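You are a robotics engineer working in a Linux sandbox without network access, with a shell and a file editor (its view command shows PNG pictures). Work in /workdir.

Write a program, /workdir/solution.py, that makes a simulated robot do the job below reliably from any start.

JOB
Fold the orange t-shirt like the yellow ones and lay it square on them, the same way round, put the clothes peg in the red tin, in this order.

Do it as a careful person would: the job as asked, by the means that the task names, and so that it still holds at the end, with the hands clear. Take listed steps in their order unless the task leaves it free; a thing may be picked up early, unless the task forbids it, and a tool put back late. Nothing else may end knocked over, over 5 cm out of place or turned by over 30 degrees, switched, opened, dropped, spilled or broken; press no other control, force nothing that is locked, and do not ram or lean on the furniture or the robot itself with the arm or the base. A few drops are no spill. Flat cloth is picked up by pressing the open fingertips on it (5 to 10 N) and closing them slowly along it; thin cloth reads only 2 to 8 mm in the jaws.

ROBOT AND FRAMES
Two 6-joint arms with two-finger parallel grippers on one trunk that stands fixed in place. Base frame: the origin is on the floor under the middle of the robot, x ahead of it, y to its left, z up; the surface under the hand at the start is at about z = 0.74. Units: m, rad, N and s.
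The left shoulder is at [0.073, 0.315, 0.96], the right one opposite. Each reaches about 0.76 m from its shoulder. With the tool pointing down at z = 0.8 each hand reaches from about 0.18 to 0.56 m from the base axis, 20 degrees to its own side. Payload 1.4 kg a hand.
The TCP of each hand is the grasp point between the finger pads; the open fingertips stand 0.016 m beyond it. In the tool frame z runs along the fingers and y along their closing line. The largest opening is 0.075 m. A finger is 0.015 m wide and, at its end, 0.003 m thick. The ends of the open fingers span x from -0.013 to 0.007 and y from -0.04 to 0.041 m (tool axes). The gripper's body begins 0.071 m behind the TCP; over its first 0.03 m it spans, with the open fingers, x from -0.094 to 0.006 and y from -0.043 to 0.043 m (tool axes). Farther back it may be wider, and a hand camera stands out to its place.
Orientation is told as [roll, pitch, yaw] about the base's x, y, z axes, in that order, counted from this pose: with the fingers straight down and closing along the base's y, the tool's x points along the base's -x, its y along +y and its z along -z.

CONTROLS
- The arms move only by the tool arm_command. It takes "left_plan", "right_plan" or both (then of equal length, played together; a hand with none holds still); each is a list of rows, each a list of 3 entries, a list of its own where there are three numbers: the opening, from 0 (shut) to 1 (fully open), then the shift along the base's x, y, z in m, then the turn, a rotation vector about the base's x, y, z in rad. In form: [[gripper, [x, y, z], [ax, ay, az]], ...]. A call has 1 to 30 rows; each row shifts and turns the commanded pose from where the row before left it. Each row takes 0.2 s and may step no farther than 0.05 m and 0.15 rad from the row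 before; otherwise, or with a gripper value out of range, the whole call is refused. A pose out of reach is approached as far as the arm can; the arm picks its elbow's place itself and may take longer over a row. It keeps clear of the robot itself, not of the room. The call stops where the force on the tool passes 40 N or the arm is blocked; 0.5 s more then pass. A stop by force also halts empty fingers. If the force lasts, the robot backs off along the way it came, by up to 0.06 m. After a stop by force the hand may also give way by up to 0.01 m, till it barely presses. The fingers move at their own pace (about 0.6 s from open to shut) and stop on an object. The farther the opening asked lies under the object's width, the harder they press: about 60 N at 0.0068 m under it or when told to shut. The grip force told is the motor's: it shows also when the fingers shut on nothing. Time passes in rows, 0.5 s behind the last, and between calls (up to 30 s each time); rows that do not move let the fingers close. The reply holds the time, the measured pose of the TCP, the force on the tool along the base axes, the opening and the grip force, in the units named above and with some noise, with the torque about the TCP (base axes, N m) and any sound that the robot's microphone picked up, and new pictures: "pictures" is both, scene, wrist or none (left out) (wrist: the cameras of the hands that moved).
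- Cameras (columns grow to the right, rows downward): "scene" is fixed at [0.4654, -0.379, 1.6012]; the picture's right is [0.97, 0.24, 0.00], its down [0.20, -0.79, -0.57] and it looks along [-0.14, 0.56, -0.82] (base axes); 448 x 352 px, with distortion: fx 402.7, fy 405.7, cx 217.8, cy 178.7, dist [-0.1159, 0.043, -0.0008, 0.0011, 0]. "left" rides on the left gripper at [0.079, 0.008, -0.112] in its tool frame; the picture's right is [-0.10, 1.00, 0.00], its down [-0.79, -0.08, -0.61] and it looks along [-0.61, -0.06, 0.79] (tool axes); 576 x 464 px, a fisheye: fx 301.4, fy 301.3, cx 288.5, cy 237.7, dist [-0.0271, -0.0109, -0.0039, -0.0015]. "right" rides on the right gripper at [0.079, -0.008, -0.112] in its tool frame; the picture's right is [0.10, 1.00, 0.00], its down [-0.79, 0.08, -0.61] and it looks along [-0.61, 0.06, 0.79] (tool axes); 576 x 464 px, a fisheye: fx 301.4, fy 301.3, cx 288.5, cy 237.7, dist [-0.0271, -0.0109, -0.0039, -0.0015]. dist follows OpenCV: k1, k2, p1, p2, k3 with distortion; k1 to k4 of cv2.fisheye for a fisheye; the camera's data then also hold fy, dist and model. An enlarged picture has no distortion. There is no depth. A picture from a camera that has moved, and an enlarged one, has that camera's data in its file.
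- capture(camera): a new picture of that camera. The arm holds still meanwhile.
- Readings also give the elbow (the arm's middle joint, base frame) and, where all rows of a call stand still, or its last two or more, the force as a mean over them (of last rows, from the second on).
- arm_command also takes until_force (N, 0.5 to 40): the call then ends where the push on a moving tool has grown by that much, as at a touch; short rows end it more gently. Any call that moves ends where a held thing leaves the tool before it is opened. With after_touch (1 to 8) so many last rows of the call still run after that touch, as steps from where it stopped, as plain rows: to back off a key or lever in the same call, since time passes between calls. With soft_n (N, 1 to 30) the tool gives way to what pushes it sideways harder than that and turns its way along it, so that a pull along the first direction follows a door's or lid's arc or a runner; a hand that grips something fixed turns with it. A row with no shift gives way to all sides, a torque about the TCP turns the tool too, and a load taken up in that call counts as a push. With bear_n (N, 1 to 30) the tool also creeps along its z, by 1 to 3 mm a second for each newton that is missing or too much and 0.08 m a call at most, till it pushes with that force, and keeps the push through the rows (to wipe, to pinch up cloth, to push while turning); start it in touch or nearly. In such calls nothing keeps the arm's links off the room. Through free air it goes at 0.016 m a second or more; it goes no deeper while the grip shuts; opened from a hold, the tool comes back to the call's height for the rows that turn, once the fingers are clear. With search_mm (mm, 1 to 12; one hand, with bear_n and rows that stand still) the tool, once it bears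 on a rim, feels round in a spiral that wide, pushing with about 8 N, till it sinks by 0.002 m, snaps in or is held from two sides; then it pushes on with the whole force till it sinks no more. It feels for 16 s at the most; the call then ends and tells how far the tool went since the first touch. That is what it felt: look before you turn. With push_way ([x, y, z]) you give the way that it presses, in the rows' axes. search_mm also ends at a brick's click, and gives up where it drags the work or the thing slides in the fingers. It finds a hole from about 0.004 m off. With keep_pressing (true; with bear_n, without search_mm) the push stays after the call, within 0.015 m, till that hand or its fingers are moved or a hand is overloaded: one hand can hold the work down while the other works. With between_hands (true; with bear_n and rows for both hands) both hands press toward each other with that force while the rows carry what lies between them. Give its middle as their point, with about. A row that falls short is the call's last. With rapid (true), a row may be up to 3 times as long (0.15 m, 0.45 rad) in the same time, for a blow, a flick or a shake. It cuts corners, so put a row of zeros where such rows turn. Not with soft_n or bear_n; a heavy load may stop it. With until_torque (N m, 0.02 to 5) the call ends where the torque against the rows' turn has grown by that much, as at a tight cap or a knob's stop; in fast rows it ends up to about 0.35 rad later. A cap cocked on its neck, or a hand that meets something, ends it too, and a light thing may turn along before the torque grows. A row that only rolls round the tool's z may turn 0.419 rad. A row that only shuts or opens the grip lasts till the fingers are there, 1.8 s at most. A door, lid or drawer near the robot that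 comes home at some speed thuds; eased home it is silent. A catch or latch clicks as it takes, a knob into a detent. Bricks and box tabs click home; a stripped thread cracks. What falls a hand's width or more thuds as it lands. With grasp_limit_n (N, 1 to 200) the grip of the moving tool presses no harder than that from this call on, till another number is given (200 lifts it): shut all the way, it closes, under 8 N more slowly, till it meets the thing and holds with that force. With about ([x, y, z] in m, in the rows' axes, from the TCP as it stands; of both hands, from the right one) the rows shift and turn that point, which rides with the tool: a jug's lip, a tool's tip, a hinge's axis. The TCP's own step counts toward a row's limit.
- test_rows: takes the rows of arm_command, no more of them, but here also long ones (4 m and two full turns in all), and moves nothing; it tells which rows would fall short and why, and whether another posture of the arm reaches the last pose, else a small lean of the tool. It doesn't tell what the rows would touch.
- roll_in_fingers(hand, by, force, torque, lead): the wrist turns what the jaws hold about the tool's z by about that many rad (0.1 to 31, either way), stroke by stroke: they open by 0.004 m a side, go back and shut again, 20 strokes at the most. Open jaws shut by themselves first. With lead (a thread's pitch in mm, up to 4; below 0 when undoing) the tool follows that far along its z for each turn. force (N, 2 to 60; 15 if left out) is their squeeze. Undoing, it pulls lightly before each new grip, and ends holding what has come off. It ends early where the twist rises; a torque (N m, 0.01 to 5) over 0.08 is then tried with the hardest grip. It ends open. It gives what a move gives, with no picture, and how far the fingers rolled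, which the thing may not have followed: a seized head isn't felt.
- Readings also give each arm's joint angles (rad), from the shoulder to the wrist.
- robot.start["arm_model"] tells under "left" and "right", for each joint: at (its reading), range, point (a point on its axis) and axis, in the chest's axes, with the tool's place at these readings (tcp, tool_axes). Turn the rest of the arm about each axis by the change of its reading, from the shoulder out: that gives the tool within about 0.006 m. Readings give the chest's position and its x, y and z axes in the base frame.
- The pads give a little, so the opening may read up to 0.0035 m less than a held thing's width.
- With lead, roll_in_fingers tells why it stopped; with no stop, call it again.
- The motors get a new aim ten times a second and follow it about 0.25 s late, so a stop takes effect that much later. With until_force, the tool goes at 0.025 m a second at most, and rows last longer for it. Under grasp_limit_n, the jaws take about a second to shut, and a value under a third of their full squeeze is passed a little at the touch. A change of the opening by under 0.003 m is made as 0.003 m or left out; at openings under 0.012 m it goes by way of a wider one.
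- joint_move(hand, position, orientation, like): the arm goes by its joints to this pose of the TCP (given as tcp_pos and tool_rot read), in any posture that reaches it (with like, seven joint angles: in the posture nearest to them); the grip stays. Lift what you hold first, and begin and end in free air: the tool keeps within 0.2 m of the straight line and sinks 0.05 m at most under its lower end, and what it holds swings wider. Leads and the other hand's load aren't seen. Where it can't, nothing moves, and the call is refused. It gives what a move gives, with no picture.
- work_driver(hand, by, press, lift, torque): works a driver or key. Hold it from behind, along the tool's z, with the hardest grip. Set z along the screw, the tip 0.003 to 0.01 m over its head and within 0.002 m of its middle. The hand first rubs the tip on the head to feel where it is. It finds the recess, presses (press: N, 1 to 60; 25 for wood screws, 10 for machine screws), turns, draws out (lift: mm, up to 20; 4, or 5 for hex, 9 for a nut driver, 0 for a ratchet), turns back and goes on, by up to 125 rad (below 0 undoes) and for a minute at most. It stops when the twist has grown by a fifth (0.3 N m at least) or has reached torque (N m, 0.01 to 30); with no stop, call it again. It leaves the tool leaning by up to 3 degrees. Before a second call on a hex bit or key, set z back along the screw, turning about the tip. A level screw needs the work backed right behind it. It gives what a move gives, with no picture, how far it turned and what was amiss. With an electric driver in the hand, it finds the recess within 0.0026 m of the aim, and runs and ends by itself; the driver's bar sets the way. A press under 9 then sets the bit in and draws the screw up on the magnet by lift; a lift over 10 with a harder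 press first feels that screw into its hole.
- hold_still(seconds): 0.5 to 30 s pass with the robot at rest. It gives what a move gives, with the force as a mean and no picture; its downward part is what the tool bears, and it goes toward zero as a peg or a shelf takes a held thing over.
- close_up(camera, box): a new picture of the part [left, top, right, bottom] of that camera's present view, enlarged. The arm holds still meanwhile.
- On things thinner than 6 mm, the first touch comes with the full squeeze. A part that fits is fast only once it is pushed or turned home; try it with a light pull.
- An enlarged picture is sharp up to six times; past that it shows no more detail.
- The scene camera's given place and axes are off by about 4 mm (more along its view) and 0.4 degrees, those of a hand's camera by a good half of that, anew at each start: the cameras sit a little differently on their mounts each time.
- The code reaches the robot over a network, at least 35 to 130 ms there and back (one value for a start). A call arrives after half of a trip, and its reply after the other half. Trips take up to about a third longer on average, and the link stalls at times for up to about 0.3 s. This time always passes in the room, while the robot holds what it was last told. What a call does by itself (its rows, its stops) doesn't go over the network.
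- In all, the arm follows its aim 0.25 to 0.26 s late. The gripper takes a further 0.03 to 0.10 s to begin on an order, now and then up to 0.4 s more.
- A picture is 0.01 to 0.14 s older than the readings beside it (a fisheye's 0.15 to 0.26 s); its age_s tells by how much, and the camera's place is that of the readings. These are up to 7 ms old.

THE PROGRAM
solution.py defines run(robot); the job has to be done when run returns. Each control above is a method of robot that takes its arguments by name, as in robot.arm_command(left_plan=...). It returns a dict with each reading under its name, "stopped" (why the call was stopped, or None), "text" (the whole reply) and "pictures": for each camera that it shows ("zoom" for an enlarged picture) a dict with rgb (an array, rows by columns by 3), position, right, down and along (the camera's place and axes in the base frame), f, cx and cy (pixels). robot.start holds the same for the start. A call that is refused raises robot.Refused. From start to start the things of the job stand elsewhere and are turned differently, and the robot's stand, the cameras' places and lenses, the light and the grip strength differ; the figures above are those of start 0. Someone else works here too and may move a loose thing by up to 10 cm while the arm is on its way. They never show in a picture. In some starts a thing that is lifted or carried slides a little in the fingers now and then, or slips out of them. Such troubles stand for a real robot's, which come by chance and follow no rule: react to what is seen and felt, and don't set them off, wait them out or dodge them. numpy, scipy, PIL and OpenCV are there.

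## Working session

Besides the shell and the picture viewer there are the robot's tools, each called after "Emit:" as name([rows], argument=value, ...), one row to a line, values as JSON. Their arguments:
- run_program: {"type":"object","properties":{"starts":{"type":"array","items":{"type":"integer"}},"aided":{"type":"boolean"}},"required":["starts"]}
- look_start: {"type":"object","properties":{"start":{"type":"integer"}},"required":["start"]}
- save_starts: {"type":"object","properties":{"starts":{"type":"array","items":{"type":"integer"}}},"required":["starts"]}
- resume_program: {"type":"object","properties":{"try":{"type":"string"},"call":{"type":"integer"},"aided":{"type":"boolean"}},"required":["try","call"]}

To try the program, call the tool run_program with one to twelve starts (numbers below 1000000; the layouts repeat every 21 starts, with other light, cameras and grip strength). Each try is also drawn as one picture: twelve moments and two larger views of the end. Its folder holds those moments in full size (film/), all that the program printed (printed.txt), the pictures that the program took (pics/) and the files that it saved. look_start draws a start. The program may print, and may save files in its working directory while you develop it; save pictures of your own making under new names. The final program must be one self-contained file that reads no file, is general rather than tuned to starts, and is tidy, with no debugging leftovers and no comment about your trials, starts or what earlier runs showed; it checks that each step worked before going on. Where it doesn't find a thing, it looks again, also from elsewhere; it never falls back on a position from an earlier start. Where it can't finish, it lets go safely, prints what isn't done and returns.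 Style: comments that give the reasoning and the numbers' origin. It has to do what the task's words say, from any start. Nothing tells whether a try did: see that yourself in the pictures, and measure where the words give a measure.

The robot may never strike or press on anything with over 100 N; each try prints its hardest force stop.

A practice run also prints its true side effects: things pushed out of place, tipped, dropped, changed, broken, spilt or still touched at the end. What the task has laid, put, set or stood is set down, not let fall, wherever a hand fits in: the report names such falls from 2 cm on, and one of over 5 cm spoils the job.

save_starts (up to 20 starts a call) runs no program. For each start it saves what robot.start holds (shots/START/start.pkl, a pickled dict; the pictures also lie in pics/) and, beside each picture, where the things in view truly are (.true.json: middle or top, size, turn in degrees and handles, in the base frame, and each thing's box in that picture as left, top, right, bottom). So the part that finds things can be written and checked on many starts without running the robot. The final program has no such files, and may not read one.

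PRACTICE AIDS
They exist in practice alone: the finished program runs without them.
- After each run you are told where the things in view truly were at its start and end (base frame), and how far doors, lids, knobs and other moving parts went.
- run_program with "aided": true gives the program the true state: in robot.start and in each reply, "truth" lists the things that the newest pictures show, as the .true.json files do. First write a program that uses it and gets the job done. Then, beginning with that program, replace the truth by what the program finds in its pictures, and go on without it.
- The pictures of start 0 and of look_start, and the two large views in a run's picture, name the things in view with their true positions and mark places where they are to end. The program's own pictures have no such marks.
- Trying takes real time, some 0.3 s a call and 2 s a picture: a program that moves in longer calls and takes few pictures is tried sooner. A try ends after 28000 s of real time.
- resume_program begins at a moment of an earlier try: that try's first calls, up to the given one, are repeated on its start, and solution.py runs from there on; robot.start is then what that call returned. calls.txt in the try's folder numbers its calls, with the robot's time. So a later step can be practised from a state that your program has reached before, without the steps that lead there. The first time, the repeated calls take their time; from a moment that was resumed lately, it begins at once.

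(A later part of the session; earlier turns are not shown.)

```bash
cd /workdir/dev/fin; cat w13.py; cat c_steps.py
```

```text
def run(robot):
    rig = Rig(robot)
    t = [t for t in robot.start['truth'] if t['name'].startswith('orange')][0]
    c = np.array(t['own_corners']); o = (c[0] + c[1]) / 2; a = bearing(np.array(t['neck']) - o)
    rig.move(left=[PARK['left']], right=[PARK['right']])
    out = []
    for hand, x, y, yaw in (('left', 0.45, 0.0, None), ('left', 0.38, 0.0, None), ('right', 0.33, -0.2, None), ('right', 0.3, -0.14, None), ('right', 0.4, -0.25, 1.3)):
        f = fit_shirt(look_from(rig, hand, vantage(hand, np.array([x, y, TABLE]), 0.46, yaw)))
        out.append('%.2f/%2.0f/%2.0f' % (f.misfit, level_length(f.frame.at(0.23, 0) - Frame(o, a).at(0.23, 0)) * 1e3, np.degrees(f.frame.angle - a)))
        park(rig)
    open('probe.txt', 'w').write('  '.join(out) + '\n')
# ---------------------------------------------------------------------- getting about and looking

# Parked, the hands are beside the table and out of the scene camera's way. They go there and come
# back by way of GATE, over the table and above the railing, whose top is at z = 0.89.
PARK = {'left': (np.array([0.2, 0.55, 1.0]), tool(1.0)), 'right': (np.array([0.22, -0.52, 0.93]), tool(-0.9))}
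GATE = {'left': (np.array([0.33, 0.3, 1.0]), tool()), 'right': (np.array([0.35, -0.3, 0.95]), tool())}
# A raster of the table within the left arm's reach, one view of its camera apart.
RASTER = [Frame((x, y)) for y in (0.28, 0.05) for x in (0.5, 0.68, 0.32)]


def parked(rig, hand):
    return np.linalg.norm(rig.pose(hand)[0] - PARK[hand][0]) < 0.06


def park(rig, aside=0 * UP):
    """Draw the hands up, first a little aside if asked, and take them out of the way."""
    ways = {}
    for hand in HANDS:
        if not parked(rig, hand):
            tip, R = rig.pose(hand)
            above = np.r_[(tip + aside)[:2], max(0.9, tip[2] + 0.05)]
            ways[hand] = [(tip + aside + 0.04 * UP, R), (above, R), GATE[hand], PARK[hand]]
    if ways:
        rig.move(**ways)


def let_go(rig):
    """Lower whatever is held until it rests, open the fingers and park."""
    for _ in range(2):  # a touch of one hand ends the call for both
        ways = {}
        for hand in HANDS:
            tip, R = rig.pose(hand)
            room = (tip + hand_points(0) @ R.T)[:, 2].min() - TABLE - 0.015
            if rig.grip[hand] == 0 and room > 0.015:
                ways[hand] = [rig.as_read(hand, (tip - room * UP, R))]
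        if ways:
            rig.follow(ways, 0.1, 0.014, until_force=10)
    shut = [hand for hand in HANDS if rig.grip[hand] == 0]
    if shut:
        rig.jaws(shut, [0.42])
    park(rig)


def vantage(hand, target, distance, yaw=None):
    """A pose whose camera looks down on a point from about this distance, clear of the fingers."""
    way = target - BASE[hand]
    outward = bearing(way)
    yaw = outward if yaw is None else np.clip(yaw, outward - 1.8, outward + 1.8)
    # At this height an upright tool reaches 0.42 m out; what lies beyond is seen at a slant.
    tip = target + (distance + LENS[2]) * UP - max(0, level_length(way) - 0.42) * heading(outward)
    pitch = 0.0
    for _ in range(5):
        # The view is free from the tool's axis to the fingers, 32 degrees off it: aim in between.
        R = lean(hand, tip, tool(yaw, pitch), 0.018)
        x, _, z = (target - tip) @ R - LENS
        pitch += np.arctan2(-x, z) - 0.23
    return tip, R


def look_from(rig, hand, pose):
    rig.move(**{hand: [GATE[hand], pose] if parked(rig, hand) and hand == 'right' else [pose]})
    return rig.look(hand)


def locate(rig, name, fit, view, leads):
    """Find a thing with the left hand's camera: where the leads say, else all over the table.

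    fit(pic, frame) seeks it near a frame, and view(frame) is the pose to look from. Gives the
    thing's frame and the picture.
    """
    for lead in leads + RASTER:
        for _ in range(2):
            pic = look_from(rig, 'left', view(lead))
            found = fit(pic, lead)
            if found.misfit > ROUGH:
                break
            if found.misfit < GOOD and level_length(found.frame.origin - lead.origin) < 0.08:
                return found.frame, pic
            lead = found.frame
    raise Stuck(f'{name} is not to be seen')


def pinch(rig, opening, least, thickness=0.0, **poses):
    """Pinch up cloth at these poses and raise it by 2 cm; True if every hand holds some.

    A hand that has less than least between its fingers tries again, pressing harder. Friction adds
    some 3 N to the force aimed for, which makes it the 5 to 10 N that cloth needs.
    """
    rig.grip.update(dict.fromkeys(poses, opening))
    todo = poses
    for force in (4.5, 6.0, 7.5):
        def raised(height):
            return {hand: (tip + height * UP, R) for hand, (tip, R) in todo.items()}

        if any(rig.grip[hand] == 0 for hand in todo):
            rig.jaws(todo, [opening])
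        # Coming straight down sets every joint's friction the way that the press expects it.
        high, low = raised(0.04 + thickness), raised(0.02 + thickness)
        rig.move(0.15, **{hand: [high[hand], high[hand], low[hand]] for hand in todo})
        rig.press(force, **raised(0.004 + thickness / 2))
        # The jaws close by 4 mm a row. A ridge of cloth that gives way between them can end the call.
        if not rig.jaws(todo, [*np.arange(opening - 0.05, 0.15, -0.05), 0, 0, 0], sink=0.0001):
            rig.jaws(todo, [0, 0, 0])
        rig.move(0.1, **{hand: [pose] for hand, pose in raised(0.02).items()})
        todo = {hand: pose for hand, pose in todo.items() if rig.width(hand) < least}
        if not todo:
            break
    return all(rig.holds(hand, SOME_CLOTH) for hand in poses)


def check_cloth_held(rig):
    if not all(rig.holds(hand, SOME_CLOTH) for hand in HANDS):
        raise Stuck('the shirt has slipped out of the fingers')


# ------------------------------------------------------------------- folding the shirt's sides under

# What cloth reads in the jaws: the front alone 1.9 mm, front and back 2.6 mm or more, the strip 5 to 8.5.
SOME_CLOTH, BOTH_LAYERS, ALL_LAYERS = 0.001, 0.00245, 0.004
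# The pinches, as u and v on the shirt: 3 cm inside hem and shoulder seam, and half the pile's width
# from the middle, less the 3 mm that the round of the fold adds; at the shoulder the sleeve adds 2 more.
HEM, SHOULDER = np.array([0.03, 0.091]), np.array([0.40, 0.089])
# Where the pinched line is laid down: clear of the pile, and with the whole swing within reach.
BENCH = Frame((0.30, 0.085), np.radians(-18))
# Views for the calibration: x, y and height from the shirt's middle, then yaw and pitch in degrees.
# They differ in every joint, so that each joint's error shows, and resemble the working poses.
VIEWS = {'right': [(-0.05, 0.045, 0.2, -80, 15), (-0.02, 0, 0.2, 0, 0), (0.09, 0.115, 0.16, 20, 35),
                   (-0.04, -0.075, 0.15, 72, 40), (-0.12, 0.195, 0.2, 70, 15)],
         'left': [(-0.05, 0, 0.2, 60, 10), (-0.17, 0.095, 0.15, 0, -6), (0, 0.125, 0.2, -90, 5),
                  (0, 0.195, 0.15, -108, 38), (-0.19, 0.29, 0.2, -85, 25)]}


def find_shirt(rig):
    """The flat shirt's frame: from the scene camera, else from either hand's, high over the table."""
    found = fit_shirt(rig.overview((0.15, 0.8), (-0.5, 0.2)))
    for hand, y in (('right', -0.2), ('left', 0.0)):
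        if found.misfit > GOOD:
            found = fit_shirt(look_from(rig, hand, vantage(hand, np.array([0.45, y, TABLE]), 0.46)))
            park(rig)
    if found.misfit > GOOD:
        raise Stuck('the orange shirt is not to be seen lying flat')
    return found.frame


def calibrate(rig, shirt):
    """Find both arms' errors from views of the shirt. Gives its frame as they see it, or None."""
    pics = []
    rig.grip = dict.fromkeys(HANDS, NARROW)
    for hand, views in VIEWS.items():
        way = [GATE[hand]]
        for x, y, height, yaw, pitch in views:
            tip = shirt.at(0.23, 0, height) + [x, y, 0]
            outward = bearing(tip - BASE[hand])
            R = tool(np.clip(np.radians(yaw), outward - 1.7, outward + 1.7), np.radians(pitch))
            rig.move(**{hand: way + [(tip, R)]})
            pics.append(rig.look(hand))
            way = []
        if hand == 'right':
            rig.move(right=[GATE[hand], PARK[hand]])
    solution = solve_errors(pics, shirt)
    if solution is None:
        return None
    rig.errors, shirt = solution
    return shirt


def shoulder_pose(shirt):
    """The right hand's most upright pose at the shoulder pinch, with its jaws closing across the shirt."""
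    tip = shirt.at(*SHOULDER)
    outward = bearing(tip - BASE['right'])
    # Heading straight outward reaches farthest; start halfway between that and the shirt's direction.
    shares, pitches = combinations(np.arange(0, 1.01, 0.1), np.arange(0.3, 1.3, 0.03))
    twists = shares * (outward - shirt.angle) / 2
    options = np.array(list(map(tool, (outward + shirt.angle) / 2 + twists, pitches)))
    beyond = strain_rising('right', tip, options, 0.018, 0.04)
    return tip, options[np.argmin(pitches + 0.7 * abs(twists) + 1e4 * beyond)]


def take_up(rig, shirt):
    """Pinch the hem with the left hand and the shoulder with the right. False if that has failed."""
    opening = 0.55  # 41 mm gather both layers, yet use up little of the shirt's width
    rig.grip = dict.fromkeys(HANDS, opening)
    # The left hand goes to look at the hem's corner; the right one waits beside the shoulder.
    left = [(np.array([0.32, 0.15, 0.95]), tool(-0.5)), (shirt.at(0.06, 0.09, 0.12), tool(shirt.angle, -0.2))]
    right = [(np.array([0.38, -0.4, 0.93]), tool(-0.3, 0.3)), (np.array([0.5, -0.32, 0.9]), tool(0, 0.5))]
    rig.move(0.24, left=left, right=right)
    seen = match(rig.look('left'), SHIRT, shirt, (0.03, 0.05), 0.25, 0.03, steps(0.06, 0.01), 0.055, pull=0.1)
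    hem = seen.frame.at(*HEM)
    if seen.misfit > ROUGH or level_length(hem - shirt.at(*HEM)) > 0.02:
        return False
    # Near the robot the fingers point back at it, so that the camera stays clear of the plate.
    pitch = np.interp(hem[0], [0.19, 0.28], [-0.45, -0.15])
    if not pinch(rig, opening, BOTH_LAYERS, left=(hem, tool(shirt.angle, pitch))):
        return False

    # Beyond 0.62 m the right hand lies too flat to pinch, so the left draws the shirt nearer, as far
    # as the plate allows. It then rolls its body outward, to make room for the right arm.
    draw = 0.0
    while (level_length(shirt.at(*SHOULDER) - draw * shirt.u - BASE['right']) > 0.62
           and hem[0] - draw * shirt.u[0] > 0.23):
        draw += 0.005
    rig.move(0.1, left=[(hem - draw * shirt.u + 0.025 * UP, tool(shirt.angle - 0.05, -0.3, -0.1)),
                        (hem - (draw - 0.012) * shirt.u + 0.035 * UP, tool(shirt.angle - 0.1, -0.3, -0.6))])
    shirt = shirt.moved(-draw, 0)

    # Pinching and drawing shift and turn the cloth, by up to 5 cm here, so the shoulder is measured anew.
    tip, R = shoulder_pose(shirt)
    pic = look_from(rig, 'right', (tip + 0.14 * UP - 0.03 * shirt.v, R))
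    seen = match(pic, SHIRT, shirt, (0.39, 0.06), 0.2, 0.05, steps(0.2, 0.02), 0.022, pull=0.1)
    shoulder = seen.frame.at(*SHOULDER)
    if seen.misfit > ROUGH or level_length(shoulder - tip) > 0.065:
        return False
    shirt = Frame(shoulder, shirt.angle).moved(*-SHOULDER)
    return pinch(rig, opening, BOTH_LAYERS, right=shoulder_pose(shirt))


def lay_on_sides(rig):
    """Lift the pinched shirt and lay it down on both its sides. Gives about where the strip lies."""
    hem, shoulder = (rig.pose(hand)[0] for hand in HANDS)
    start, angle = Frame((hem + shoulder) / 2).origin, bearing(shoulder - hem)
    # The 0.37 m of cloth between the pinches are drawn taut, so that the fold comes out straight.
    length = max(np.linalg.norm(shoulder - hem), 0.365) + 0.008

    def line(middle, angle, rise, pitch, roll):
        """Both hands' poses; the shoulder is higher by rise. pitch and roll are the left hand's."""
        half = heading(angle) * np.sqrt(length ** 2 - rise ** 2) / 2 + rise / 2 * UP
        return (middle - half, tool(angle, pitch, roll)), (middle + half, tool(angle + 0.25, 0.55))

    def over_bench(v, height, rise=0.0, roll=0.0):
        return line(BENCH.at(length / 2, v, height), BENCH.angle, rise, -0.25, roll)

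    # With the shoulder at 0.355 m the right side hangs free: its sleeve reaches 0.325 m down.
    top = BENCH.at(length / 2 - 0.03, 0.045)
    lift = [line(start + (top - start) * k + (0.1 + 0.235 * k) * UP, angle + (BENCH.angle - angle) * k,
                 0.04 * k, -0.3 + 0.05 * k, -0.5 * (1 - k)) for k in (0.25, 0.5, 0.75, 1)]
    rig.move_both([line(start + [0, 0.01, 0.08], angle - 0.05, 0, -0.3, -0.55)] + lift, 0.15)
    check_cloth_held(rig)

    # Going down to the right lays the right side out on the table. The hands go farther sideways than
    # down, most of all as the sleeve lands, so that it trails flat to the left and does not buckle.
    # The turning point fixes the right fold: what still hangs there, and the round of the fold, become
    # the strip's top. The left hand rolls outward, out of the right arm's way.
    rig.move_both([line(top + 0.315 * UP, BENCH.angle, 0.04, -0.25, 0), over_bench(-0.025, 0.29, 0.03),
                   over_bench(-0.116, 0.231, 0.01, -0.3), over_bench(-0.204, 0.169, 0, -0.45)], 0.1)
    check_cloth_held(rig)
    # Coming back lays the front over it, while the left side, hanging ahead, is swept underneath.
    rig.move_both([over_bench(-0.174, 0.163, 0, -0.35), over_bench(-0.083, 0.094, 0, -0.1),
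                   over_bench(-0.02, 0.03), over_bench(0, 0.018)], 0.1)
    rig.jaws(HANDS, [0.35])
    park(rig, aside=0.015 * BENCH.v)
    return BENCH.moved(-HEM[0], -0.08)


def fold_sides(rig):
    """Fold the flat shirt into a strip, and give about where that lies."""
    rig.move(left=[PARK['left']], right=[PARK['right']])
    for _ in range(3):
        shirt = find_shirt(rig)
        if not rig.errors['left'].any():
            shirt = calibrate(rig, shirt)
        if shirt and take_up(rig, shirt):
            return lay_on_sides(rig)
        let_go(rig)
    raise Stuck('the shirt could not be taken up')


def measure_strip(rig, guess):
    """Check that the sides have gone under, and give the strip's frame and width."""
    for yaw, distance in ((guess.angle + np.pi / 2, 0.39), (guess.angle, 0.46)):
        found = fit_strip(look_from(rig, 'right', vantage('right', guess.at(0.21, 0), distance, yaw)), guess)
        if found:
            strip, length, width = found
            # Still as long as the shirt, and as wide as the pile, each to within 4 cm.
            if abs(length - SHIRT.outline[:, 0].max()) < 0.04 and abs(width - PILE_SIZE[1]) < 0.04:
                return strip, width
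    raise Stuck('the sides of the shirt have not folded under evenly')


# --------------------------------------------------------------- folding the strip onto the pile

TAUT = 0.004    # by this each hand moves out from its pinch, so that the fold stays straight
< truncated lines 295-315 >
...rain(hand, tip, options, 0.016)
                + 100 * np.maximum(0, 0.02 + clash(tip, options, hand_points(0), [PLATE])))
        poses.append((tip, options[np.argmin(cost)]))
    return poses


def pile_from_scene(rig):
    return fit_pile(rig.overview((0.12, 0.56), (0.1, 0.6)), Frame((0.32, 0.3)))


def pile_view(pile, turn=-np.pi / 2):
    return vantage('left', pile.at(0, 0, PILE_TOP), 0.34, pile.angle + turn)


def find_pile(rig):
    """The pile's frame as the left arm sees it, and the scene camera's fit of it."""
    rig.grip['left'] = NARROW
    from_scene = pile_from_scene(rig)
    leads = [from_scene.frame] if from_scene.misfit < ROUGH else []
    return locate(rig, 'the yellow pile', fit_pile, pile_view, leads)[0], from_scene


def plate_overlap(pile, from_scene):
    """By how much a shirt laid on the pile would come nearer than 1 cm to the robot's plate."""
    x = pile.origin[0]
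    if from_scene.misfit < GOOD:
        # The two cameras err independently. The scene's sees the pile's front, and puts it 7 mm out.
        x = (x + from_scene.frame.origin[0] - 0.007) / 2
    # The packet's nearest corner, which is rounded, lies 0.113 m behind the centre and 0.085 m aside.
    nearest = x - 0.113 * np.cos(pile.angle) - 0.085 * abs(np.sin(pile.angle))
    return max(0.0, PLATE.half_u + 0.01 - nearest)


def lift_strip(rig, fold, reach):
    """Pinch the strip at reach to either side of the fold's frame, and lift it until it hangs double."""
    rig.grip = dict.fromkeys(HANDS, 0.3)
    left, right = strip_pair(fold, 0, 0.1, 0.13, 38, 40)
    rig.move(left=[(np.array([0.42, 0.22, 0.95]), tool(-1.0, 0.3)), left], right=[right, right])
    # The jaws open wide, to gather the layers underneath too.
    left, right = strip_pair(fold, 0, reach, 0, 38, 40)
    if not pinch(rig, 0.9, ALL_LAYERS, thickness=0.005, left=left, right=right):
        raise Stuck('the fingers get no hold of the strip')
    # At 0.29 m both halves, 0.22 m long, hang clear of the table and the pile.
    rig.move_both([strip_pair(fold, 0, reach + TAUT, 0.1, 44, 45),
                   strip_pair(fold, -0.02, reach + TAUT, 0.29, 50, 50)], 0.1)
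    check_cloth_held(rig)


def lay_strip(rig, goal, last, reach):
    """Set the hanging ends on the goal's collar edge, lay the fold back to u = last, and let go."""
    def above(frame, u, height, left_tilt, roll=0, wider=0.0):
        return strip_pair(frame, u, reach + TAUT + wider, PILE_TOP + height, left_tilt, 52, roll)

    # The right hand leans more than the left, which makes the cloth hang and land to the left of
    # the hands' middle; the hands keep to the right by as much, at the touch, halfway and at the end.
    touch, halfway, end = goal.moved(0, -0.013), goal.moved(0, -0.009, -0.015), goal.moved(0, -0.003, -0.035)
    rig.move_both([above(touch, 0.14, 0.25, 50), above(touch, 0.14, 0.225, 50)], 0.15)
    check_cloth_held(rig)
    # From the touch the hands come back and down on a slack curve, which does not drag the ends.
    # The left one straightens up on the way, to keep off the railing.
    rig.move_both([above(touch, 0.13, 0.2, 50), above(touch, 0.08, 0.175, 50), above(halfway, 0, 0.11, 45),
                   above(end, last + 0.02, 0.065, 28, 5), above(end, last, 0.04, 15, 5)], 0.08)
    rig.jaws(HANDS, [0.3, 0.4])
    rig.move_both([above(end, last - 0.005, 0.08, 15, 5, 0.01),
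                   above(end, last + 0.01, 0.16, 15, 5, 0.03)], 0.1)


def smooth_fold(rig, packet, u):
    """Pat down the fold's corners, which stand 1 cm too high where the jaws have gathered them."""
    rig.grip['left'] = 1.0
    R = tool(packet.angle, -0.3)    # the fingers point back, so that the camera clears the plate
    for v in (0.04, -0.04):
        rig.move(0.15, left=[(packet.at(u, v, PILE_TOP + height), R) for height in (0.09, 0.03)])
        rig.press(3.0, left=(packet.at(u, v, PILE_TOP + 0.012), R))
        rig.move(0.1, left=[(packet.at(u, v, PILE_TOP + 0.08), R)])


def fold_onto_pile(rig, strip, width, pile, from_scene):
    """Lift the strip by its middle, lay it doubled on the pile, and check how it lies."""
    # A pile close to the plate gets its shirt a little shorter, farther out and straighter, so that
    # the robot does not touch it at the end. Of the job's 2.5 cm, at most half are spent on that.
    overlap = min(plate_overlap(pile, from_scene), 0.013)
    shorter, farther = 0.35 * overlap, 0.5 * overlap
    straighter = -np.sign(pile.angle) * min(2.5 * overlap, abs(pile.angle))
    # The fold lies 6 mm short of the strip's middle, so that the collar half covers the hem half. Its
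    # line is turned a little, since the left hand, when pressing, ends 2 mm nearer the hem than the right.
    fold = strip.moved(0.219 + shorter, OFF_MIDDLE, -0.02)
    # The pinches are some 36 mm inside the edges, where both sides lie under them.
    reach = max(0.054, width / 2 - 0.036)
    lift_strip(rig, fold, reach)

    # This is the last view of the pile before the shirt hides it: follow it if it has been moved.
    now = pile_from_scene(rig)
    shift = now.frame.origin - from_scene.frame.origin
    if max(now.misfit, from_scene.misfit) < GOOD and level_length(shift) > 0.015:
        pile = Frame(pile.origin + shift, pile.angle + now.frame.angle - from_scene.frame.angle)

    # The hands stop 38 mm short of the near edge: the ridge in the jaws unrolls that far. Patting
    # spreads the fold by a further 5 mm, and by less if it is done farther in.
    goal = pile.moved(0.003 + farther, 0, straighter)
    lay_strip(rig, goal.moved(0, OFF_MIDDLE), -0.076 + shorter, reach)
    rig.move(left=[(goal.at(-0.06, 0.05, 0.2), tool(goal.angle - 0.8, -0.1))] * 2,
             right=[(np.array([0.34, -0.1, 0.95]), tool(0.8)), PARK['right']])
    smooth_fold(rig, goal, -0.085 + 3 * shorter)

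    for turn in (-np.pi / 2, 0):
        if lies_square(look_from(rig, 'left', pile_view(pile, turn)), pile):
            return pile
    raise Stuck('the folded shirt does not lie square on the pile')


# --------------------------------------------------------------------------- the peg and the tin

PEG_OPENING = 0.6   # 45 mm leave 14 mm either side of the peg for errors
PEG_HELD = 0.008    # half the peg's width


def railing(y):
    """The railing along the table's left edge, which is 0.44 m or more out, and beyond this y."""
    return Block(Frame((0.4, max(0.44, y) + 0.2)), 1.0, 0.2, 0.15)


def peg_orientations(yaws, rolls, pitches):
    """Like tool(), for arrays, but rolled about the level line of the heading: the peg's own axis."""
    return (rot(np.outer(yaws, UP)) @ rot(np.outer(rolls, [1, 0, 0]))
            @ rot(np.outer(pitches, [0, -1, 0])) @ DOWN)


def locate_box(rig, name, fit, view, last=None):
    """Find the peg or the tin: where it was last seen, else where the scene camera shows it."""
    from_scene = fit(rig.overview((0.3, 0.82), (-0.05, 0.52)), Frame((0.55, 0.24)), 0.3)
    return locate(rig, name, fit, view, [lead for lead in (last, from_scene.frame) if lead])


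def locate_tin(rig, last=None):
    def view(tin):
        # Turned across the arm, as it will be over the tin, the hand has the same errors as there,
        # and its camera sees the tin's floor. It keeps to the side to which it is turned already.
        outward = bearing(tin.origin - BASE['left'])
        side = -1 if rig.reading('left')[1][:, 0] @ heading(outward + np.pi / 2) > 0 else 1
        return tin.at(0, 0, 0.18) - 0.1 * heading(outward), tool(outward + 1.5 * side, 0.05)

    return locate_box(rig, 'the red tin', fit_tin, view, last)


def plan_grasp(peg, tin, pile):
    """The orientation, and its pitch, that takes the peg by its sides with 15 mm of room all round."""
    skews, flips, rolls, pitches = np.radians(
        combinations(steps(18, 6), [0, 180], steps(48, 4), np.arange(0, 46, 5)))
    options = peg_orientations(peg.angle + flips + skews, rolls, pitches)
    tip = peg.at(0, 0, 0.003)
    blocks = [railing(tip[1] + 0.05), Block(pile, *(PILE_SIZE / 2 + 0.01), PILE_TOP + 0.038),
              Block(tin, TIN.length / 2, TIN.width / 2, TIN.height)]
    beyond = strain_rising('left', tip, options, 0.018, 0.07)
    depth = clash(tip, options, hand_points(0.075 * PEG_OPENING), blocks)
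    # Best is square to the peg, pitched by 15 degrees so that the gripper's body stands over the
    # fingers, and with the camera, which stands out farthest, away from the railing.
    cost = (3 * skews ** 2 + 1.5 * rolls ** 2 + 0.5 * (pitches - np.radians(15)) ** 2
            + 0.2 * (options[:, 1, 0] > 0) + 1e3 * beyond + 30 * np.maximum(0, 0.015 + depth))
    best = np.argmin(cost)
    if beyond[best] > 0.018 or depth[best] > 0.02:
        raise Stuck('the peg lies where the hand cannot get at it')
    return options[best], pitches[best]


def plan_release(tin, pitch, R):
    """The pose that brings the held peg lowest into the tin, with room for it and for the fingers.

    A far tin is reached only with the hand rolled over, its lower finger just above the near rim.
    The peg may then also dip by 10 degrees, which lets the hand stand more upright.
    """
    skews, rolls, dips, us, vs, lifts = combinations(
        np.radians(steps(36, 12)), np.radians(steps(60, 3)), np.radians([0, 10]),
        steps(0.012, 0.012), steps(0.02, 0.01), [0, 0.006, 0.012])
    flip = np.pi * (R[:, 0] @ tin.u > 0)
    options = peg_orientations(tin.angle + flip + skews, rolls, pitch - dips)
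    # The floor is 4 mm up and the peg reaches 3 mm below the tips; rolled, the lower finger does more.
    heights = 0.012 + 0.012 * abs(np.sin(rolls)) + 0.02 * dips + lifts
    tips = tin.at(us[:, None], vs[:, None], heights[:, None])
    # The walls, 3 mm thick, are taken as 40 mm so that the depth of a clash with them tells.
    half_u, half_v = TIN.length / 2 + 0.017, TIN.width / 2 + 0.017
    blocks = [railing(tin.origin[1] + 0.09)]
    for side in (1, -1):
        blocks += [Block(tin.moved(side * half_u, 0), 0.02, half_v + 0.02, TIN.height),
                   Block(tin.moved(0, side * half_v), half_u + 0.02, 0.02, TIN.height)]
    peg_ends = np.array([(x, y, 0) for x in (-0.045, 0.045) for y in (-0.009, 0.009)]) @ tool(0, pitch)
    hand, peg = (clash(tips, options, points, blocks) for points in (hand_points(0.03), peg_ends))
    beyond = strain_rising('left', tips, options, 0.016, 0.08)
    # The peg must not land on the rim, whereas a finger that touches it merely stops the soft arm.
    crowding = 60 * np.maximum(0, 0.017 + peg) + 40 * np.maximum(0, hand) + 10 * np.maximum(0, 0.015 + hand)
    awkward = 0.3 * skews ** 2 + 0.2 * rolls ** 2 + 2 * dips ** 2
    best = np.argmin(25 * lifts + awkward + crowding + 1e3 * beyond)
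    if beyond[best] > 0.02:
        raise Stuck('the tin is out of reach')
    return tips[best], options[best]


def take_peg(rig, tin, pile):
    """Pick the peg up. Gives the pitch at which it is held, or None if it is not in the fingers."""
    peg = locate_box(rig, 'the clothes peg', fit_peg, lambda near: vantage('left', near.origin, 0.32))[0]
    R, pitch = plan_grasp(peg, tin, pile)
    tip = peg.at(0, 0, 0.003)
    rig.move(left=[(tip + 0.13 * UP, R), (tip + 0.06 * UP, R)])
    # Seen from the grasping posture, the arm's remaining errors cancel; and the peg may have been moved.
    seen = fit_peg(rig.look('left'), peg, 0.12)
    if seen.misfit > GOOD or level_length(seen.frame.origin - tip) > 0.02 or abs(seen.frame.u @ peg.v) > 0.3:
        rig.move(left=[(tip + 0.16 * UP, R)])
        return None
    tip = seen.frame.at(0, 0, 0.003)
    rig.move(0.1, left=[(tip + 0.04 * UP, R), (tip + 0.02 * UP, R)])
    # The table's height is felt: touch it, then ease off by 3 mm so that the fingers close freely.
    rig.press(1.0, left=(tip, R))
    rig.move(0.05, left=[(np.r_[tip[:2], rig.pose('left')[0][2] + 0.003], R)])
    rig.jaws(['left'], [0, 0, 0], grasp_limit_n=25)
    rig.move(0.1, left=[(tip + 0.1 * UP, R)])
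    return pitch if rig.holds('left', PEG_HELD) else None


def tin_is_there(pic, tin):
    """Whether the red that shows past the fingers lies where the tin is taken to be, to within 2 cm."""
    mask, u, v = footprint(pic, TIN, tin, 0.18)
    within = mask & (abs(u) < TIN.length / 2 + 0.02) & (abs(v) < TIN.width / 2 + 0.02)
    return within.sum() * 1e-6 > 0.25 * TIN.length * TIN.width and within.sum() > 0.93 * mask.sum()


def put_in_tin(rig, tin, pitch):
    """Set the held peg down on the tin's floor, unless it slips out first. Gives the tin's frame."""
    for looks_left in (2, 1, 0):
        tip, R = plan_release(tin, pitch, rig.pose('left')[1])
        rig.move(0.15, within=0.004, left=[(tip + 0.1 * UP, R), (tip + 0.05 * UP, R)])
        if not rig.holds('left', PEG_HELD):
            return tin
        if not looks_left or tin_is_there(rig.look('left'), tin):
            break
        rig.move(0.15, left=[(tip + 0.14 * UP, R)])
        tin = locate_tin(rig, tin)[0]
    rig.move(0.05, left=[(tip - 0.004 * UP, R)])    # coming down slowly, the arm stops 4 mm short
    # A hand that has come to rest on the floor or the rim is eased, or it would spring on opening.
    height = rig.pose('left')[0][2]
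    if height > tip[2] + 0.006:
        tip = np.r_[tip[:2], height + 0.002]
        rig.move(0.05, left=[(tip, R)])
    rig.jaws(['left'], [0.42])  # just free of the peg, and clear of the walls
    # Straight up first: a finger drawn back over the rim would drag the tin along.
    tip = rig.pose('left')[0]
    rig.move(0.08, left=[(tip + 0.04 * UP, R), (tip - 0.03 * R[:, 2] + 0.12 * UP, R)])
    return tin


def stow_peg(rig, pile):
    """Bring the peg into the tin. Each round starts with a look into it, which is also the check."""
    tin = None
    for rounds_left in range(6, -1, -1):
        rig.grip['left'] = PEG_OPENING
        tin, pic = locate_tin(rig, tin)
        if peg_in_tin(pic, tin):
            return
        pitch = take_peg(rig, tin, pile) if rounds_left else None
        if pitch is not None:
            tin = put_in_tin(rig, tin, pitch)
    raise Stuck('the peg has not got into the tin')


# -------------------------------------------------------------------------------------- the job

def run(robot):
    rig = Rig(robot)
    todo = ['fold the orange t-shirt and lay it square on the yellow ones',
            'put the clothes peg in the red tin']
    try:
        guess = fold_sides(rig)
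        pile, from_scene = find_pile(rig)
        strip, width = measure_strip(rig, guess)
        pile = fold_onto_pile(rig, strip, width, pile, from_scene)
        todo.pop(0)
        stow_peg(rig, pile)
        todo.pop(0)
    except (Stuck, robot.Refused) as trouble:
        print(f'Stopped: {trouble}.')
    try:
        let_go(rig)
    except (Stuck, robot.Refused) as trouble:
        print(f'The hands could not be parked: {trouble}.')
    if todo:
        print('Not done: ' + '; '.join(todo) + '.')
    else:
        print('The shirt is on the pile and the peg is in the tin.')
```

```bash
cd /workdir/dev/fin; cat a_core.py
```

```text
"""Fold the orange t-shirt, lay it on the yellow ones, then put the clothes peg in the red tin.

The yellow shirts lie face up, with their sides and their lower half folded under. The orange one
gets there in two movements, and stays face up throughout:

1. Both hands pinch it on the line of its left side fold and lift it until it hangs. Laid down with
   a swing to the right and back, it comes to lie on both its sides: a strip as wide as the pile.
2. Both hands pinch the strip across its middle and lift it, so that it hangs double. Its ends are
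   set on the collar edge of the pile, and the fold is laid back to the opposite edge.

The arms are soft, and their readings are some degrees off. So every command allows for the joints'
friction, the readings are first calibrated on the outline of the flat shirt, and whatever a hand
is to touch is measured shortly before with a hand's camera.

Units are m, rad and N. A pose is (place of the fingertips, rotation matrix of the tool).
"""
from collections import namedtuple

import cv2
import numpy as np
from scipy import ndimage
from scipy.optimize import least_squares
from scipy.spatial.transform import Rotation

HANDS = ('left', 'right')
UP = np.array([0.0, 0.0, 1.0])
TABLE = 0.74                            # height of the table top
DOWN = np.diag([-1.0, 1.0, -1.0])       # the tool with its fingers straight down
TIP = np.array([-0.003, 0.0, 0.014])    # middle of the fingers' ends, from the TCP in tool axes
LENS = np.array([0.082, 0.0, -0.126])   # the hand's camera, from the fingertips in tool axes


class Stuck(Exception):
    """A step has failed in a way that trying again will not mend."""


# ------------------------------------------------------------------------------------- geometry

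def rot(vector):
    return Rotation.from_rotvec(vector).as_matrix()


def turn_between(start, end):
    """The rotation vector, in base axes, that takes one orientation to another."""
    return Rotation.from_matrix(end @ start.T).as_rotvec()


def blend(start, end, share):
    return rot(share * turn_between(start, end)) @ start


def tool(yaw=0.0, pitch=0.0, roll=0.0):
    """Orientation with the fingers swung ahead by pitch and to the left by roll, heading along yaw."""
    return rot([0, 0, yaw]) @ rot([0, -pitch, 0]) @ rot([roll, 0, 0]) @ DOWN


def heading(angle):
    return np.array([np.cos(angle), np.sin(angle), 0.0])


def bearing(vector):
    return np.arctan2(vector[1], vector[0])


def level_length(vector):
    return np.hypot(vector[0], vector[1])


def steps(limit, step):
    """Values from -limit to limit, both included."""
    return np.arange(-limit, limit + step / 2, step)


def combinations(*axes):
    """All combinations of the given values, as one flat array for each axis."""
    return [axis.ravel() for axis in np.meshgrid(*axes, indexing='ij')]


class Frame:
    """A place and direction on the table: u runs along the direction, v to the left of it."""

    def __init__(self, origin, angle=0.0):
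        self.origin = np.array([origin[0], origin[1], TABLE])
        self.angle = angle
        self.u, self.v = heading(angle), heading(angle + np.pi / 2)

    def at(self, u, v, height=0.0):
        return self.origin + u * self.u + v * self.v + height * UP

    def of(self, points):
        return np.array([(points - self.origin) @ self.u, (points - self.origin) @ self.v])

    def moved(self, u, v, turn=0.0):
        return Frame(self.at(u, v), self.angle + turn)


# -------------------------------------------------------------------------------- model of an arm

# Sizes as in the robot's arm model: where the first joint stands, the second joint's offset from
# it, the three links, and the way from the fifth joint to the TCP in tool axes.
BASE = {'left': np.array([0.06, 0.3, 0.96]), 'right': np.array([0.06, -0.3, 0.96])}
OFFSET, UPPER, FORE, LINK = 0.02, 0.264, 0.2522, 0.074
WRIST = np.array([0.044, 0.0, 0.1663])
# Middle and half width of the three wrist joints' ranges, less 0.03 rad at either stop.
WRIST_MIDDLE, WRIST_RANGE = np.array([-0.24, 0.0, 0.0]), np.array([1.54, 1.54, 2.06])
# Measured on the arm: each joint's stiffness in N m/rad, and how far its own weight pulls it down.
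STIFFNESS = np.array([80.0, 80.0, 80.0, 10.0, 10.0, 10.0])
SAG = np.array([0.0, 0.004, 0.004, 0.0, 0.0, 0.0])
BREAKAWAY = 0.006   # travel of a joint over which its friction builds up or changes its sign


def forward(hand, q):
    """TCP and orientation at these joint angles."""
    out = heading(q[0])
    upper, fore, link = np.cumsum(q[1:4])

    def ray(slope):
        return np.cos(slope) * out + np.sin(slope) * UP

    z = np.cos(q[4]) * ray(link) + np.sin(q[4]) * np.cross(UP, out)
    below = ray(link - np.pi / 2)
    x = np.cos(q[5]) * below + np.sin(q[5]) * np.cross(z, below)
    R = np.stack([x, np.cross(z, x), z], 1)
    wrist = BASE[hand] + OFFSET * out + UPPER * ray(upper) + FORE * ray(fore) + LINK * ray(link)
    return wrist + R @ WRIST, R


def inverse(hand, tcp, R):
    """Joint angles, elbow up, and the span that the two long links must bridge. Takes arrays too."""
    wx, wy, wz = np.moveaxis(tcp - R @ WRIST - BASE[hand], -1, 0)
    x, z = R[..., 0], R[..., 2]
    base = np.arctan2(wy, wx)
    c, s = np.cos(base), np.sin(base)
    link = np.arctan2(z[..., 2], z[..., 0] * c + z[..., 1] * s)
    out, up = np.hypot(wx, wy) - OFFSET - LINK * np.cos(link), wz - LINK * np.sin(link)
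    span = np.hypot(out, up)
    d = np.clip(span, 0.05, UPPER + FORE - 1e-6)
    upper = np.arctan2(up, out) + np.arccos((d * d + UPPER ** 2 - FORE ** 2) / (2 * d * UPPER))
    fore = np.arctan2(up, out) - np.arccos((d * d + FORE ** 2 - UPPER ** 2) / (2 * d * FORE))
    below = np.stack([np.sin(link) * c, np.sin(link) * s, -np.cos(link)], -1)
    q = [base, upper, fore - upper, (link - fore + np.pi) % (2 * np.pi) - np.pi,
         np.arcsin(np.clip(z[..., 1] * c - z[..., 0] * s, -1, 1)),
         np.arctan2((np.cross(below, x) * z).sum(-1), (below * x).sum(-1))]
    return np.stack(q, -1), span


def angles_for(hand, tip, R):
    return inverse(hand, tip - R @ TIP, R)[0]


def strain(hand, tip, R, spare):
    """How far a pose lies beyond the arm's reach less a spare length; 0.1 rad counts as 1 cm."""
    q, span = inverse(hand, tip - R @ TIP, R)
    wrist = 0.1 * (abs(q[..., 3:] - WRIST_MIDDLE) - WRIST_RANGE).max(-1)
    return np.maximum(0, spare + np.maximum.reduce([span - UPPER - FORE, 0.1 - span, wrist]))


def strain_rising(hand, tip, R, spare, rise):
    """The strain of a pose from which the hand has to rise straight up."""
    return np.maximum(strain(hand, tip, R, spare), strain(hand, tip + rise * UP, R, spare))


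def lean(hand, tip, R, spare):
    """The orientation leant outward as little as it takes to bring the pose within reach."""
    axis = np.cross(tip - BASE[hand], UP)
    angles = np.arange(0, 1.6, 0.01)
    options = rot(angles[:, None] * axis / np.linalg.norm(axis)) @ R
    return options[np.argmin(strain(hand, tip, options, spare) + 0.004 * angles)]


def command(hand, q, drag):
    """The TCP pose to ask for, so that the joints come to rest at q.

    Friction stops each joint short of its aim by a dead band, measured by coming to one pose from
    both sides. drag tells for each joint, from -1 to 1, which way it is being pulled through it.
    """
    dead_band = np.array([0.006, 0.016 + 0.016 * np.cos(q[1]), 0.017, 0.0255, 0.023, 0.023])
    return forward(hand, q + SAG + dead_band * drag)


def yield_under(hand, q, force):
    """How far beyond q the joints must be aimed for the fingertips to press down with this force."""
    def height(angles):
        tcp, R = forward(hand, angles)
        return (tcp + R @ TIP)[2]

    levers = np.array([(height(q + 1e-5 * axis) - height(q)) / 1e-5 for axis in np.eye(6)])
    return -force * levers / STIFFNESS


def hand_points(width):
    """Points on fingers, gripper body and camera, from the fingertips in tool axes."""
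    fingers = [(x, side * (width / 2 + 0.004 + 0.4 * back), -back)
               for back in np.arange(0, 0.09, 0.012) for x in (0.01, -0.01 - 0.65 * back)
               for side in (1, -1)]
    body = [(x, y, z) for x in (0.01, -0.04, -0.092) for y in (-0.05, 0.05)
            for z in (-0.085, -0.115, -0.17)]
    camera = [LENS + (x, y, z) for x in (-0.017, 0.017) for y in (-0.025, 0.025) for z in (-0.022, 0.008)]
    return np.array(fingers + body + camera)


Block = namedtuple('Block', 'frame half_u half_v height')
PLATE = Block(Frame((0, 0)), 0.164, 0.436, 0.118)   # the plate that carries the arms


def clash(tip, R, points, blocks):
    """How deep these points of the hand reach into any block; below 0, the gap. Takes arrays too."""
    places = tip[..., None, :] + points @ np.swapaxes(R, -1, -2)
    depths = []
    for block in blocks:
        u, v = block.frame.of(places)
        inside = [block.half_u - abs(u), block.half_v - abs(v), TABLE + block.height - places[..., 2]]
        depths.append(np.minimum.reduce(inside).max(-1))
    return np.maximum.reduce(depths)


# ------------------------------------------------------------------------------ arms and cameras

NARROW = 0.2    # an opening at which the fingers hide little from the hand's camera
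AXES = ('right', 'down', 'along')


def corrected(pic, errors):
    """A hand's picture with its camera where it truly was.

    errors holds six offsets of the joints' readings, then the camera's shift and turn on its mount.
    """
    tcp_read, R_read = forward(pic['hand'], pic['q'])
    tcp, R = forward(pic['hand'], pic['q'] + errors[:6])
    turn = R @ rot(errors[9:]) @ R_read.T
    position = tcp + R @ (R_read.T @ (pic['position'] - tcp_read) + errors[6:9])
    return dict(pic, position=position, **{axis: turn @ pic[axis] for axis in AXES})


class Rig:
    """The robot, moved by poses of the fingertips, with friction and reading errors allowed for."""

    def __init__(self, robot):
        self.robot, self.reply = robot, robot.start
        self.scene = robot.start['pictures']['scene']
        self.scene_grey = table_grey(self.scene)
        self.grip = dict.fromkeys(HANDS, NARROW)
        self.errors = {hand: np.zeros(12) for hand in HANDS}
        self.drag = {hand: np.zeros(6) for hand in HANDS}
        # Rows are steps from the commanded pose, which no reading tells, so it is tracked here.
        self.aim = {hand: command(hand, self.angles(hand), 0) for hand in HANDS}
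        self.tracked = dict.fromkeys(HANDS, False)

    def reading(self, hand):
        """TCP and orientation as the robot reads them."""
        R = Rotation.from_euler('xyz', self.reply[hand + '_tool_rot']).as_matrix() @ DOWN
        return np.array(self.reply[hand + '_tcp_pos']), R

    def angles(self, hand):
        return inverse(hand, *self.reading(hand))[0]

    def pose(self, hand):
        """Where the fingertips truly are."""
        tcp, R = forward(hand, self.angles(hand) + self.errors[hand][:6])
        return tcp + R @ TIP, R

    def as_read(self, hand, pose, spare=0.014):
        """What the readings will show once the hand truly has this pose."""
        tip = np.array(pose[0], float)
        q = angles_for(hand, tip, lean(hand, tip, pose[1], spare))
        tcp, R = forward(hand, q - self.errors[hand][:6])
        return tcp + R @ TIP, R

    def width(self, hand):
        return self.reply[hand + '_width']

    def stopped(self, why=''):
        return bool(self.reply['stopped']) and why in self.reply['stopped']

    def holds(self, hand, least):
        """Whether something at least this thick is between the shut fingers."""
        if self.stopped():
            self.reply = self.robot.hold_still(seconds=1.0)   # jaws that lost their thing shut first
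        return self.width(hand) >= least

    def send(self, rows, drag=None, **options):
        """Play rows and follow the commanded pose. True if they ran to their end."""
        self.reply = self.robot.arm_command(**{hand + '_plan': rows[hand] for hand in rows}, **options)
        done = not self.stopped() and not any('out of reach' in name for name in self.reply)
        for hand in rows:
            self.grip[hand] = rows[hand][-1][0]
            tcp, R = self.aim[hand]
            for _, shift, turn in rows[hand]:
                tcp, R = tcp + shift, rot(turn) @ R
            if not done:
                # A call that ends early leaves the measured pose as the commanded one.
                tcp, R = self.reading(hand)
                self.drag[hand], self.tracked[hand] = np.zeros(6), False
            elif drag:
                # Where the arm came to rest hints at the command too; leaning on that stops drift.
                hint = command(hand, self.angles(hand), drag[hand])
                trust = 0.6 if self.tracked[hand] else 1.0
                tcp, R = tcp + trust * (hint[0] - tcp), blend(R, hint[1], trust)
                self.drag[hand], self.tracked[hand] = drag[hand], True
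            self.aim[hand] = tcp, R
        if self.stopped('passed its limit'):
            raise Stuck('a hand has met something in its way')
        return done

    def follow(self, ways, speed, spare, **options):
        """Go in straight lines through poses given as readings, the hands in step."""
        q = {hand: self.angles(hand) for hand in ways}
        starts = {hand: (tcp + R @ TIP, R) for hand in ways for tcp, R in [self.reading(hand)]}
        aim, drag, rows = dict(self.aim), dict(self.drag), {hand: [] for hand in ways}
        for poses in zip(*ways.values()):
            ends = {hand: (tip, lean(hand, tip, R, spare)) for hand, (tip, R) in zip(ways, poses)}
            # A row lasts 0.2 s; 0.65 rad/s is about as fast as rows may turn.
            seconds = max(max(np.linalg.norm(ends[hand][0] - tip) / speed,
                              np.linalg.norm(turn_between(R, ends[hand][1])) / 0.65)
                          for hand, (tip, R) in starts.items())
            count = max(1, int(np.ceil(seconds / 0.2)))
            for share in np.arange(1, count + 1) / count:
                moves = {}
                for hand, (tip, R) in starts.items():
                    tip = tip + share * (ends[hand][0] - tip)
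                    new = angles_for(hand, tip, lean(hand, tip, blend(R, ends[hand][1], share), spare))
                    drag[hand] = np.clip(drag[hand] + (new - q[hand]) / BREAKAWAY, -1, 1)
                    tcp, R = command(hand, new, drag[hand])
                    moves[hand] = tcp - aim[hand][0], turn_between(aim[hand][1], R)
                    q[hand], aim[hand] = new, (tcp, R)
                # Steps that leaning or friction has made too long for one row are split.
                parts = 1 + int(max(max(np.linalg.norm(shift) / 0.049, np.linalg.norm(turn) / 0.148)
                                    for shift, turn in moves.values()))
                for hand, (shift, turn) in moves.items():
                    row = [self.grip[hand], (shift / parts).tolist(), (turn / parts).tolist()]
                    rows[hand] += [row] * parts
            starts = ends
        total = max(map(len, rows.values()))
        return all(self.send({hand: rows[hand][first:first + 30] for hand in ways},
                             drag if first + 30 >= total else None, **options)
                   for first in range(0, total, 30))

    def move(self, speed=0.22, within=None, **ways):
        """Take each hand named through its list of poses.

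        A hand that ends farther than within from its last pose is sent there again, and so is one
        that a stop or the end of its reach has left 2 cm short.
        """
        spare = 0.014
        ways = {hand: [self.as_read(hand, pose, spare) for pose in way] for hand, way in ways.items()}
        done = self.follow(ways, speed, spare)
        for _ in range(2):
            limit = within if done else within or 0.02
            if limit is None or self.stopped('left the tool'):
                return
            off = {hand: way[-1:] for hand, way in ways.items() for tcp, R in [self.reading(hand)]
                   if np.linalg.norm(tcp + R @ TIP - way[-1][0]) > limit}
            if not off:
                return
            spare += 0 if done else 0.01
            done = self.follow(off, min(speed, 0.1), spare)

    def move_both(self, pairs, speed):
        self.move(speed, left=[pair[0] for pair in pairs], right=[pair[1] for pair in pairs])

    def press(self, force, **poses):
        """Set the fingertips down at these poses, then let the joints' own springs press them on."""
        rows, drag = {}, {}
        for hand, pose in poses.items():
            q = angles_for(hand, *self.as_read(hand, pose))
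            beyond = yield_under(hand, q, force)
            arriving = np.clip(self.drag[hand] + (q - self.angles(hand)) / BREAKAWAY, -1, 1)
            drag[hand] = np.clip(arriving + beyond / 0.01, -1, 1)
            (tcp, R), rows[hand] = self.aim[hand], []
            # Two rows come down, four build up the push.
            for part, push in ((0.5, 0), (1, 0), (1, 0.25), (1, 0.5), (1, 0.75), (1, 1)):
                goal = command(hand, q + push * beyond, arriving + push * (drag[hand] - arriving))
                shift, turn = part * (goal[0] - tcp), part * turn_between(R, goal[1])
                rows[hand].append([self.grip[hand], shift.tolist(), turn.tolist()])
                tcp, R = tcp + shift, rot(turn) @ R
        if self.send(rows):
            self.drag.update(drag)

    def jaws(self, hands, openings, sink=0.0, **options):
        """Run the jaws through these openings, a row each, sinking by so much in every row."""
        rows = [[float(opening), [0, 0, -sink], [0, 0, 0]] for opening in openings]
        return self.send(dict.fromkeys(hands, rows), **options)

    def look(self, hand):
        """A picture from this hand's camera."""
        # The arm trails its command and the picture its readings, by about 0.25 s each.
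        self.reply = self.robot.hold_still(seconds=0.7)
        pic = self.robot.capture(camera=hand)['pictures'][hand]
        pic = corrected(dict(pic, hand=hand, q=self.angles(hand), width=self.width(hand)), self.errors[hand])
        return dict(pic, grey=table_grey(pic))

    def overview(self, xs, ys):
        """An enlarged picture of this part of the table from the scene camera."""
        corners = project(self.scene, np.array([(x, y, TABLE) for x in xs for y in ys]))
        size = np.array(self.scene['rgb'].shape[1::-1])
        low = np.clip(corners.min(0), 0, size - 20)
        high = np.clip(corners.max(0), low + 20, size)
        reply = self.robot.close_up(camera='scene', box=[int(edge) for edge in (*low, *high)])
        return dict(reply['pictures']['zoom'], grey=self.scene_grey)
```

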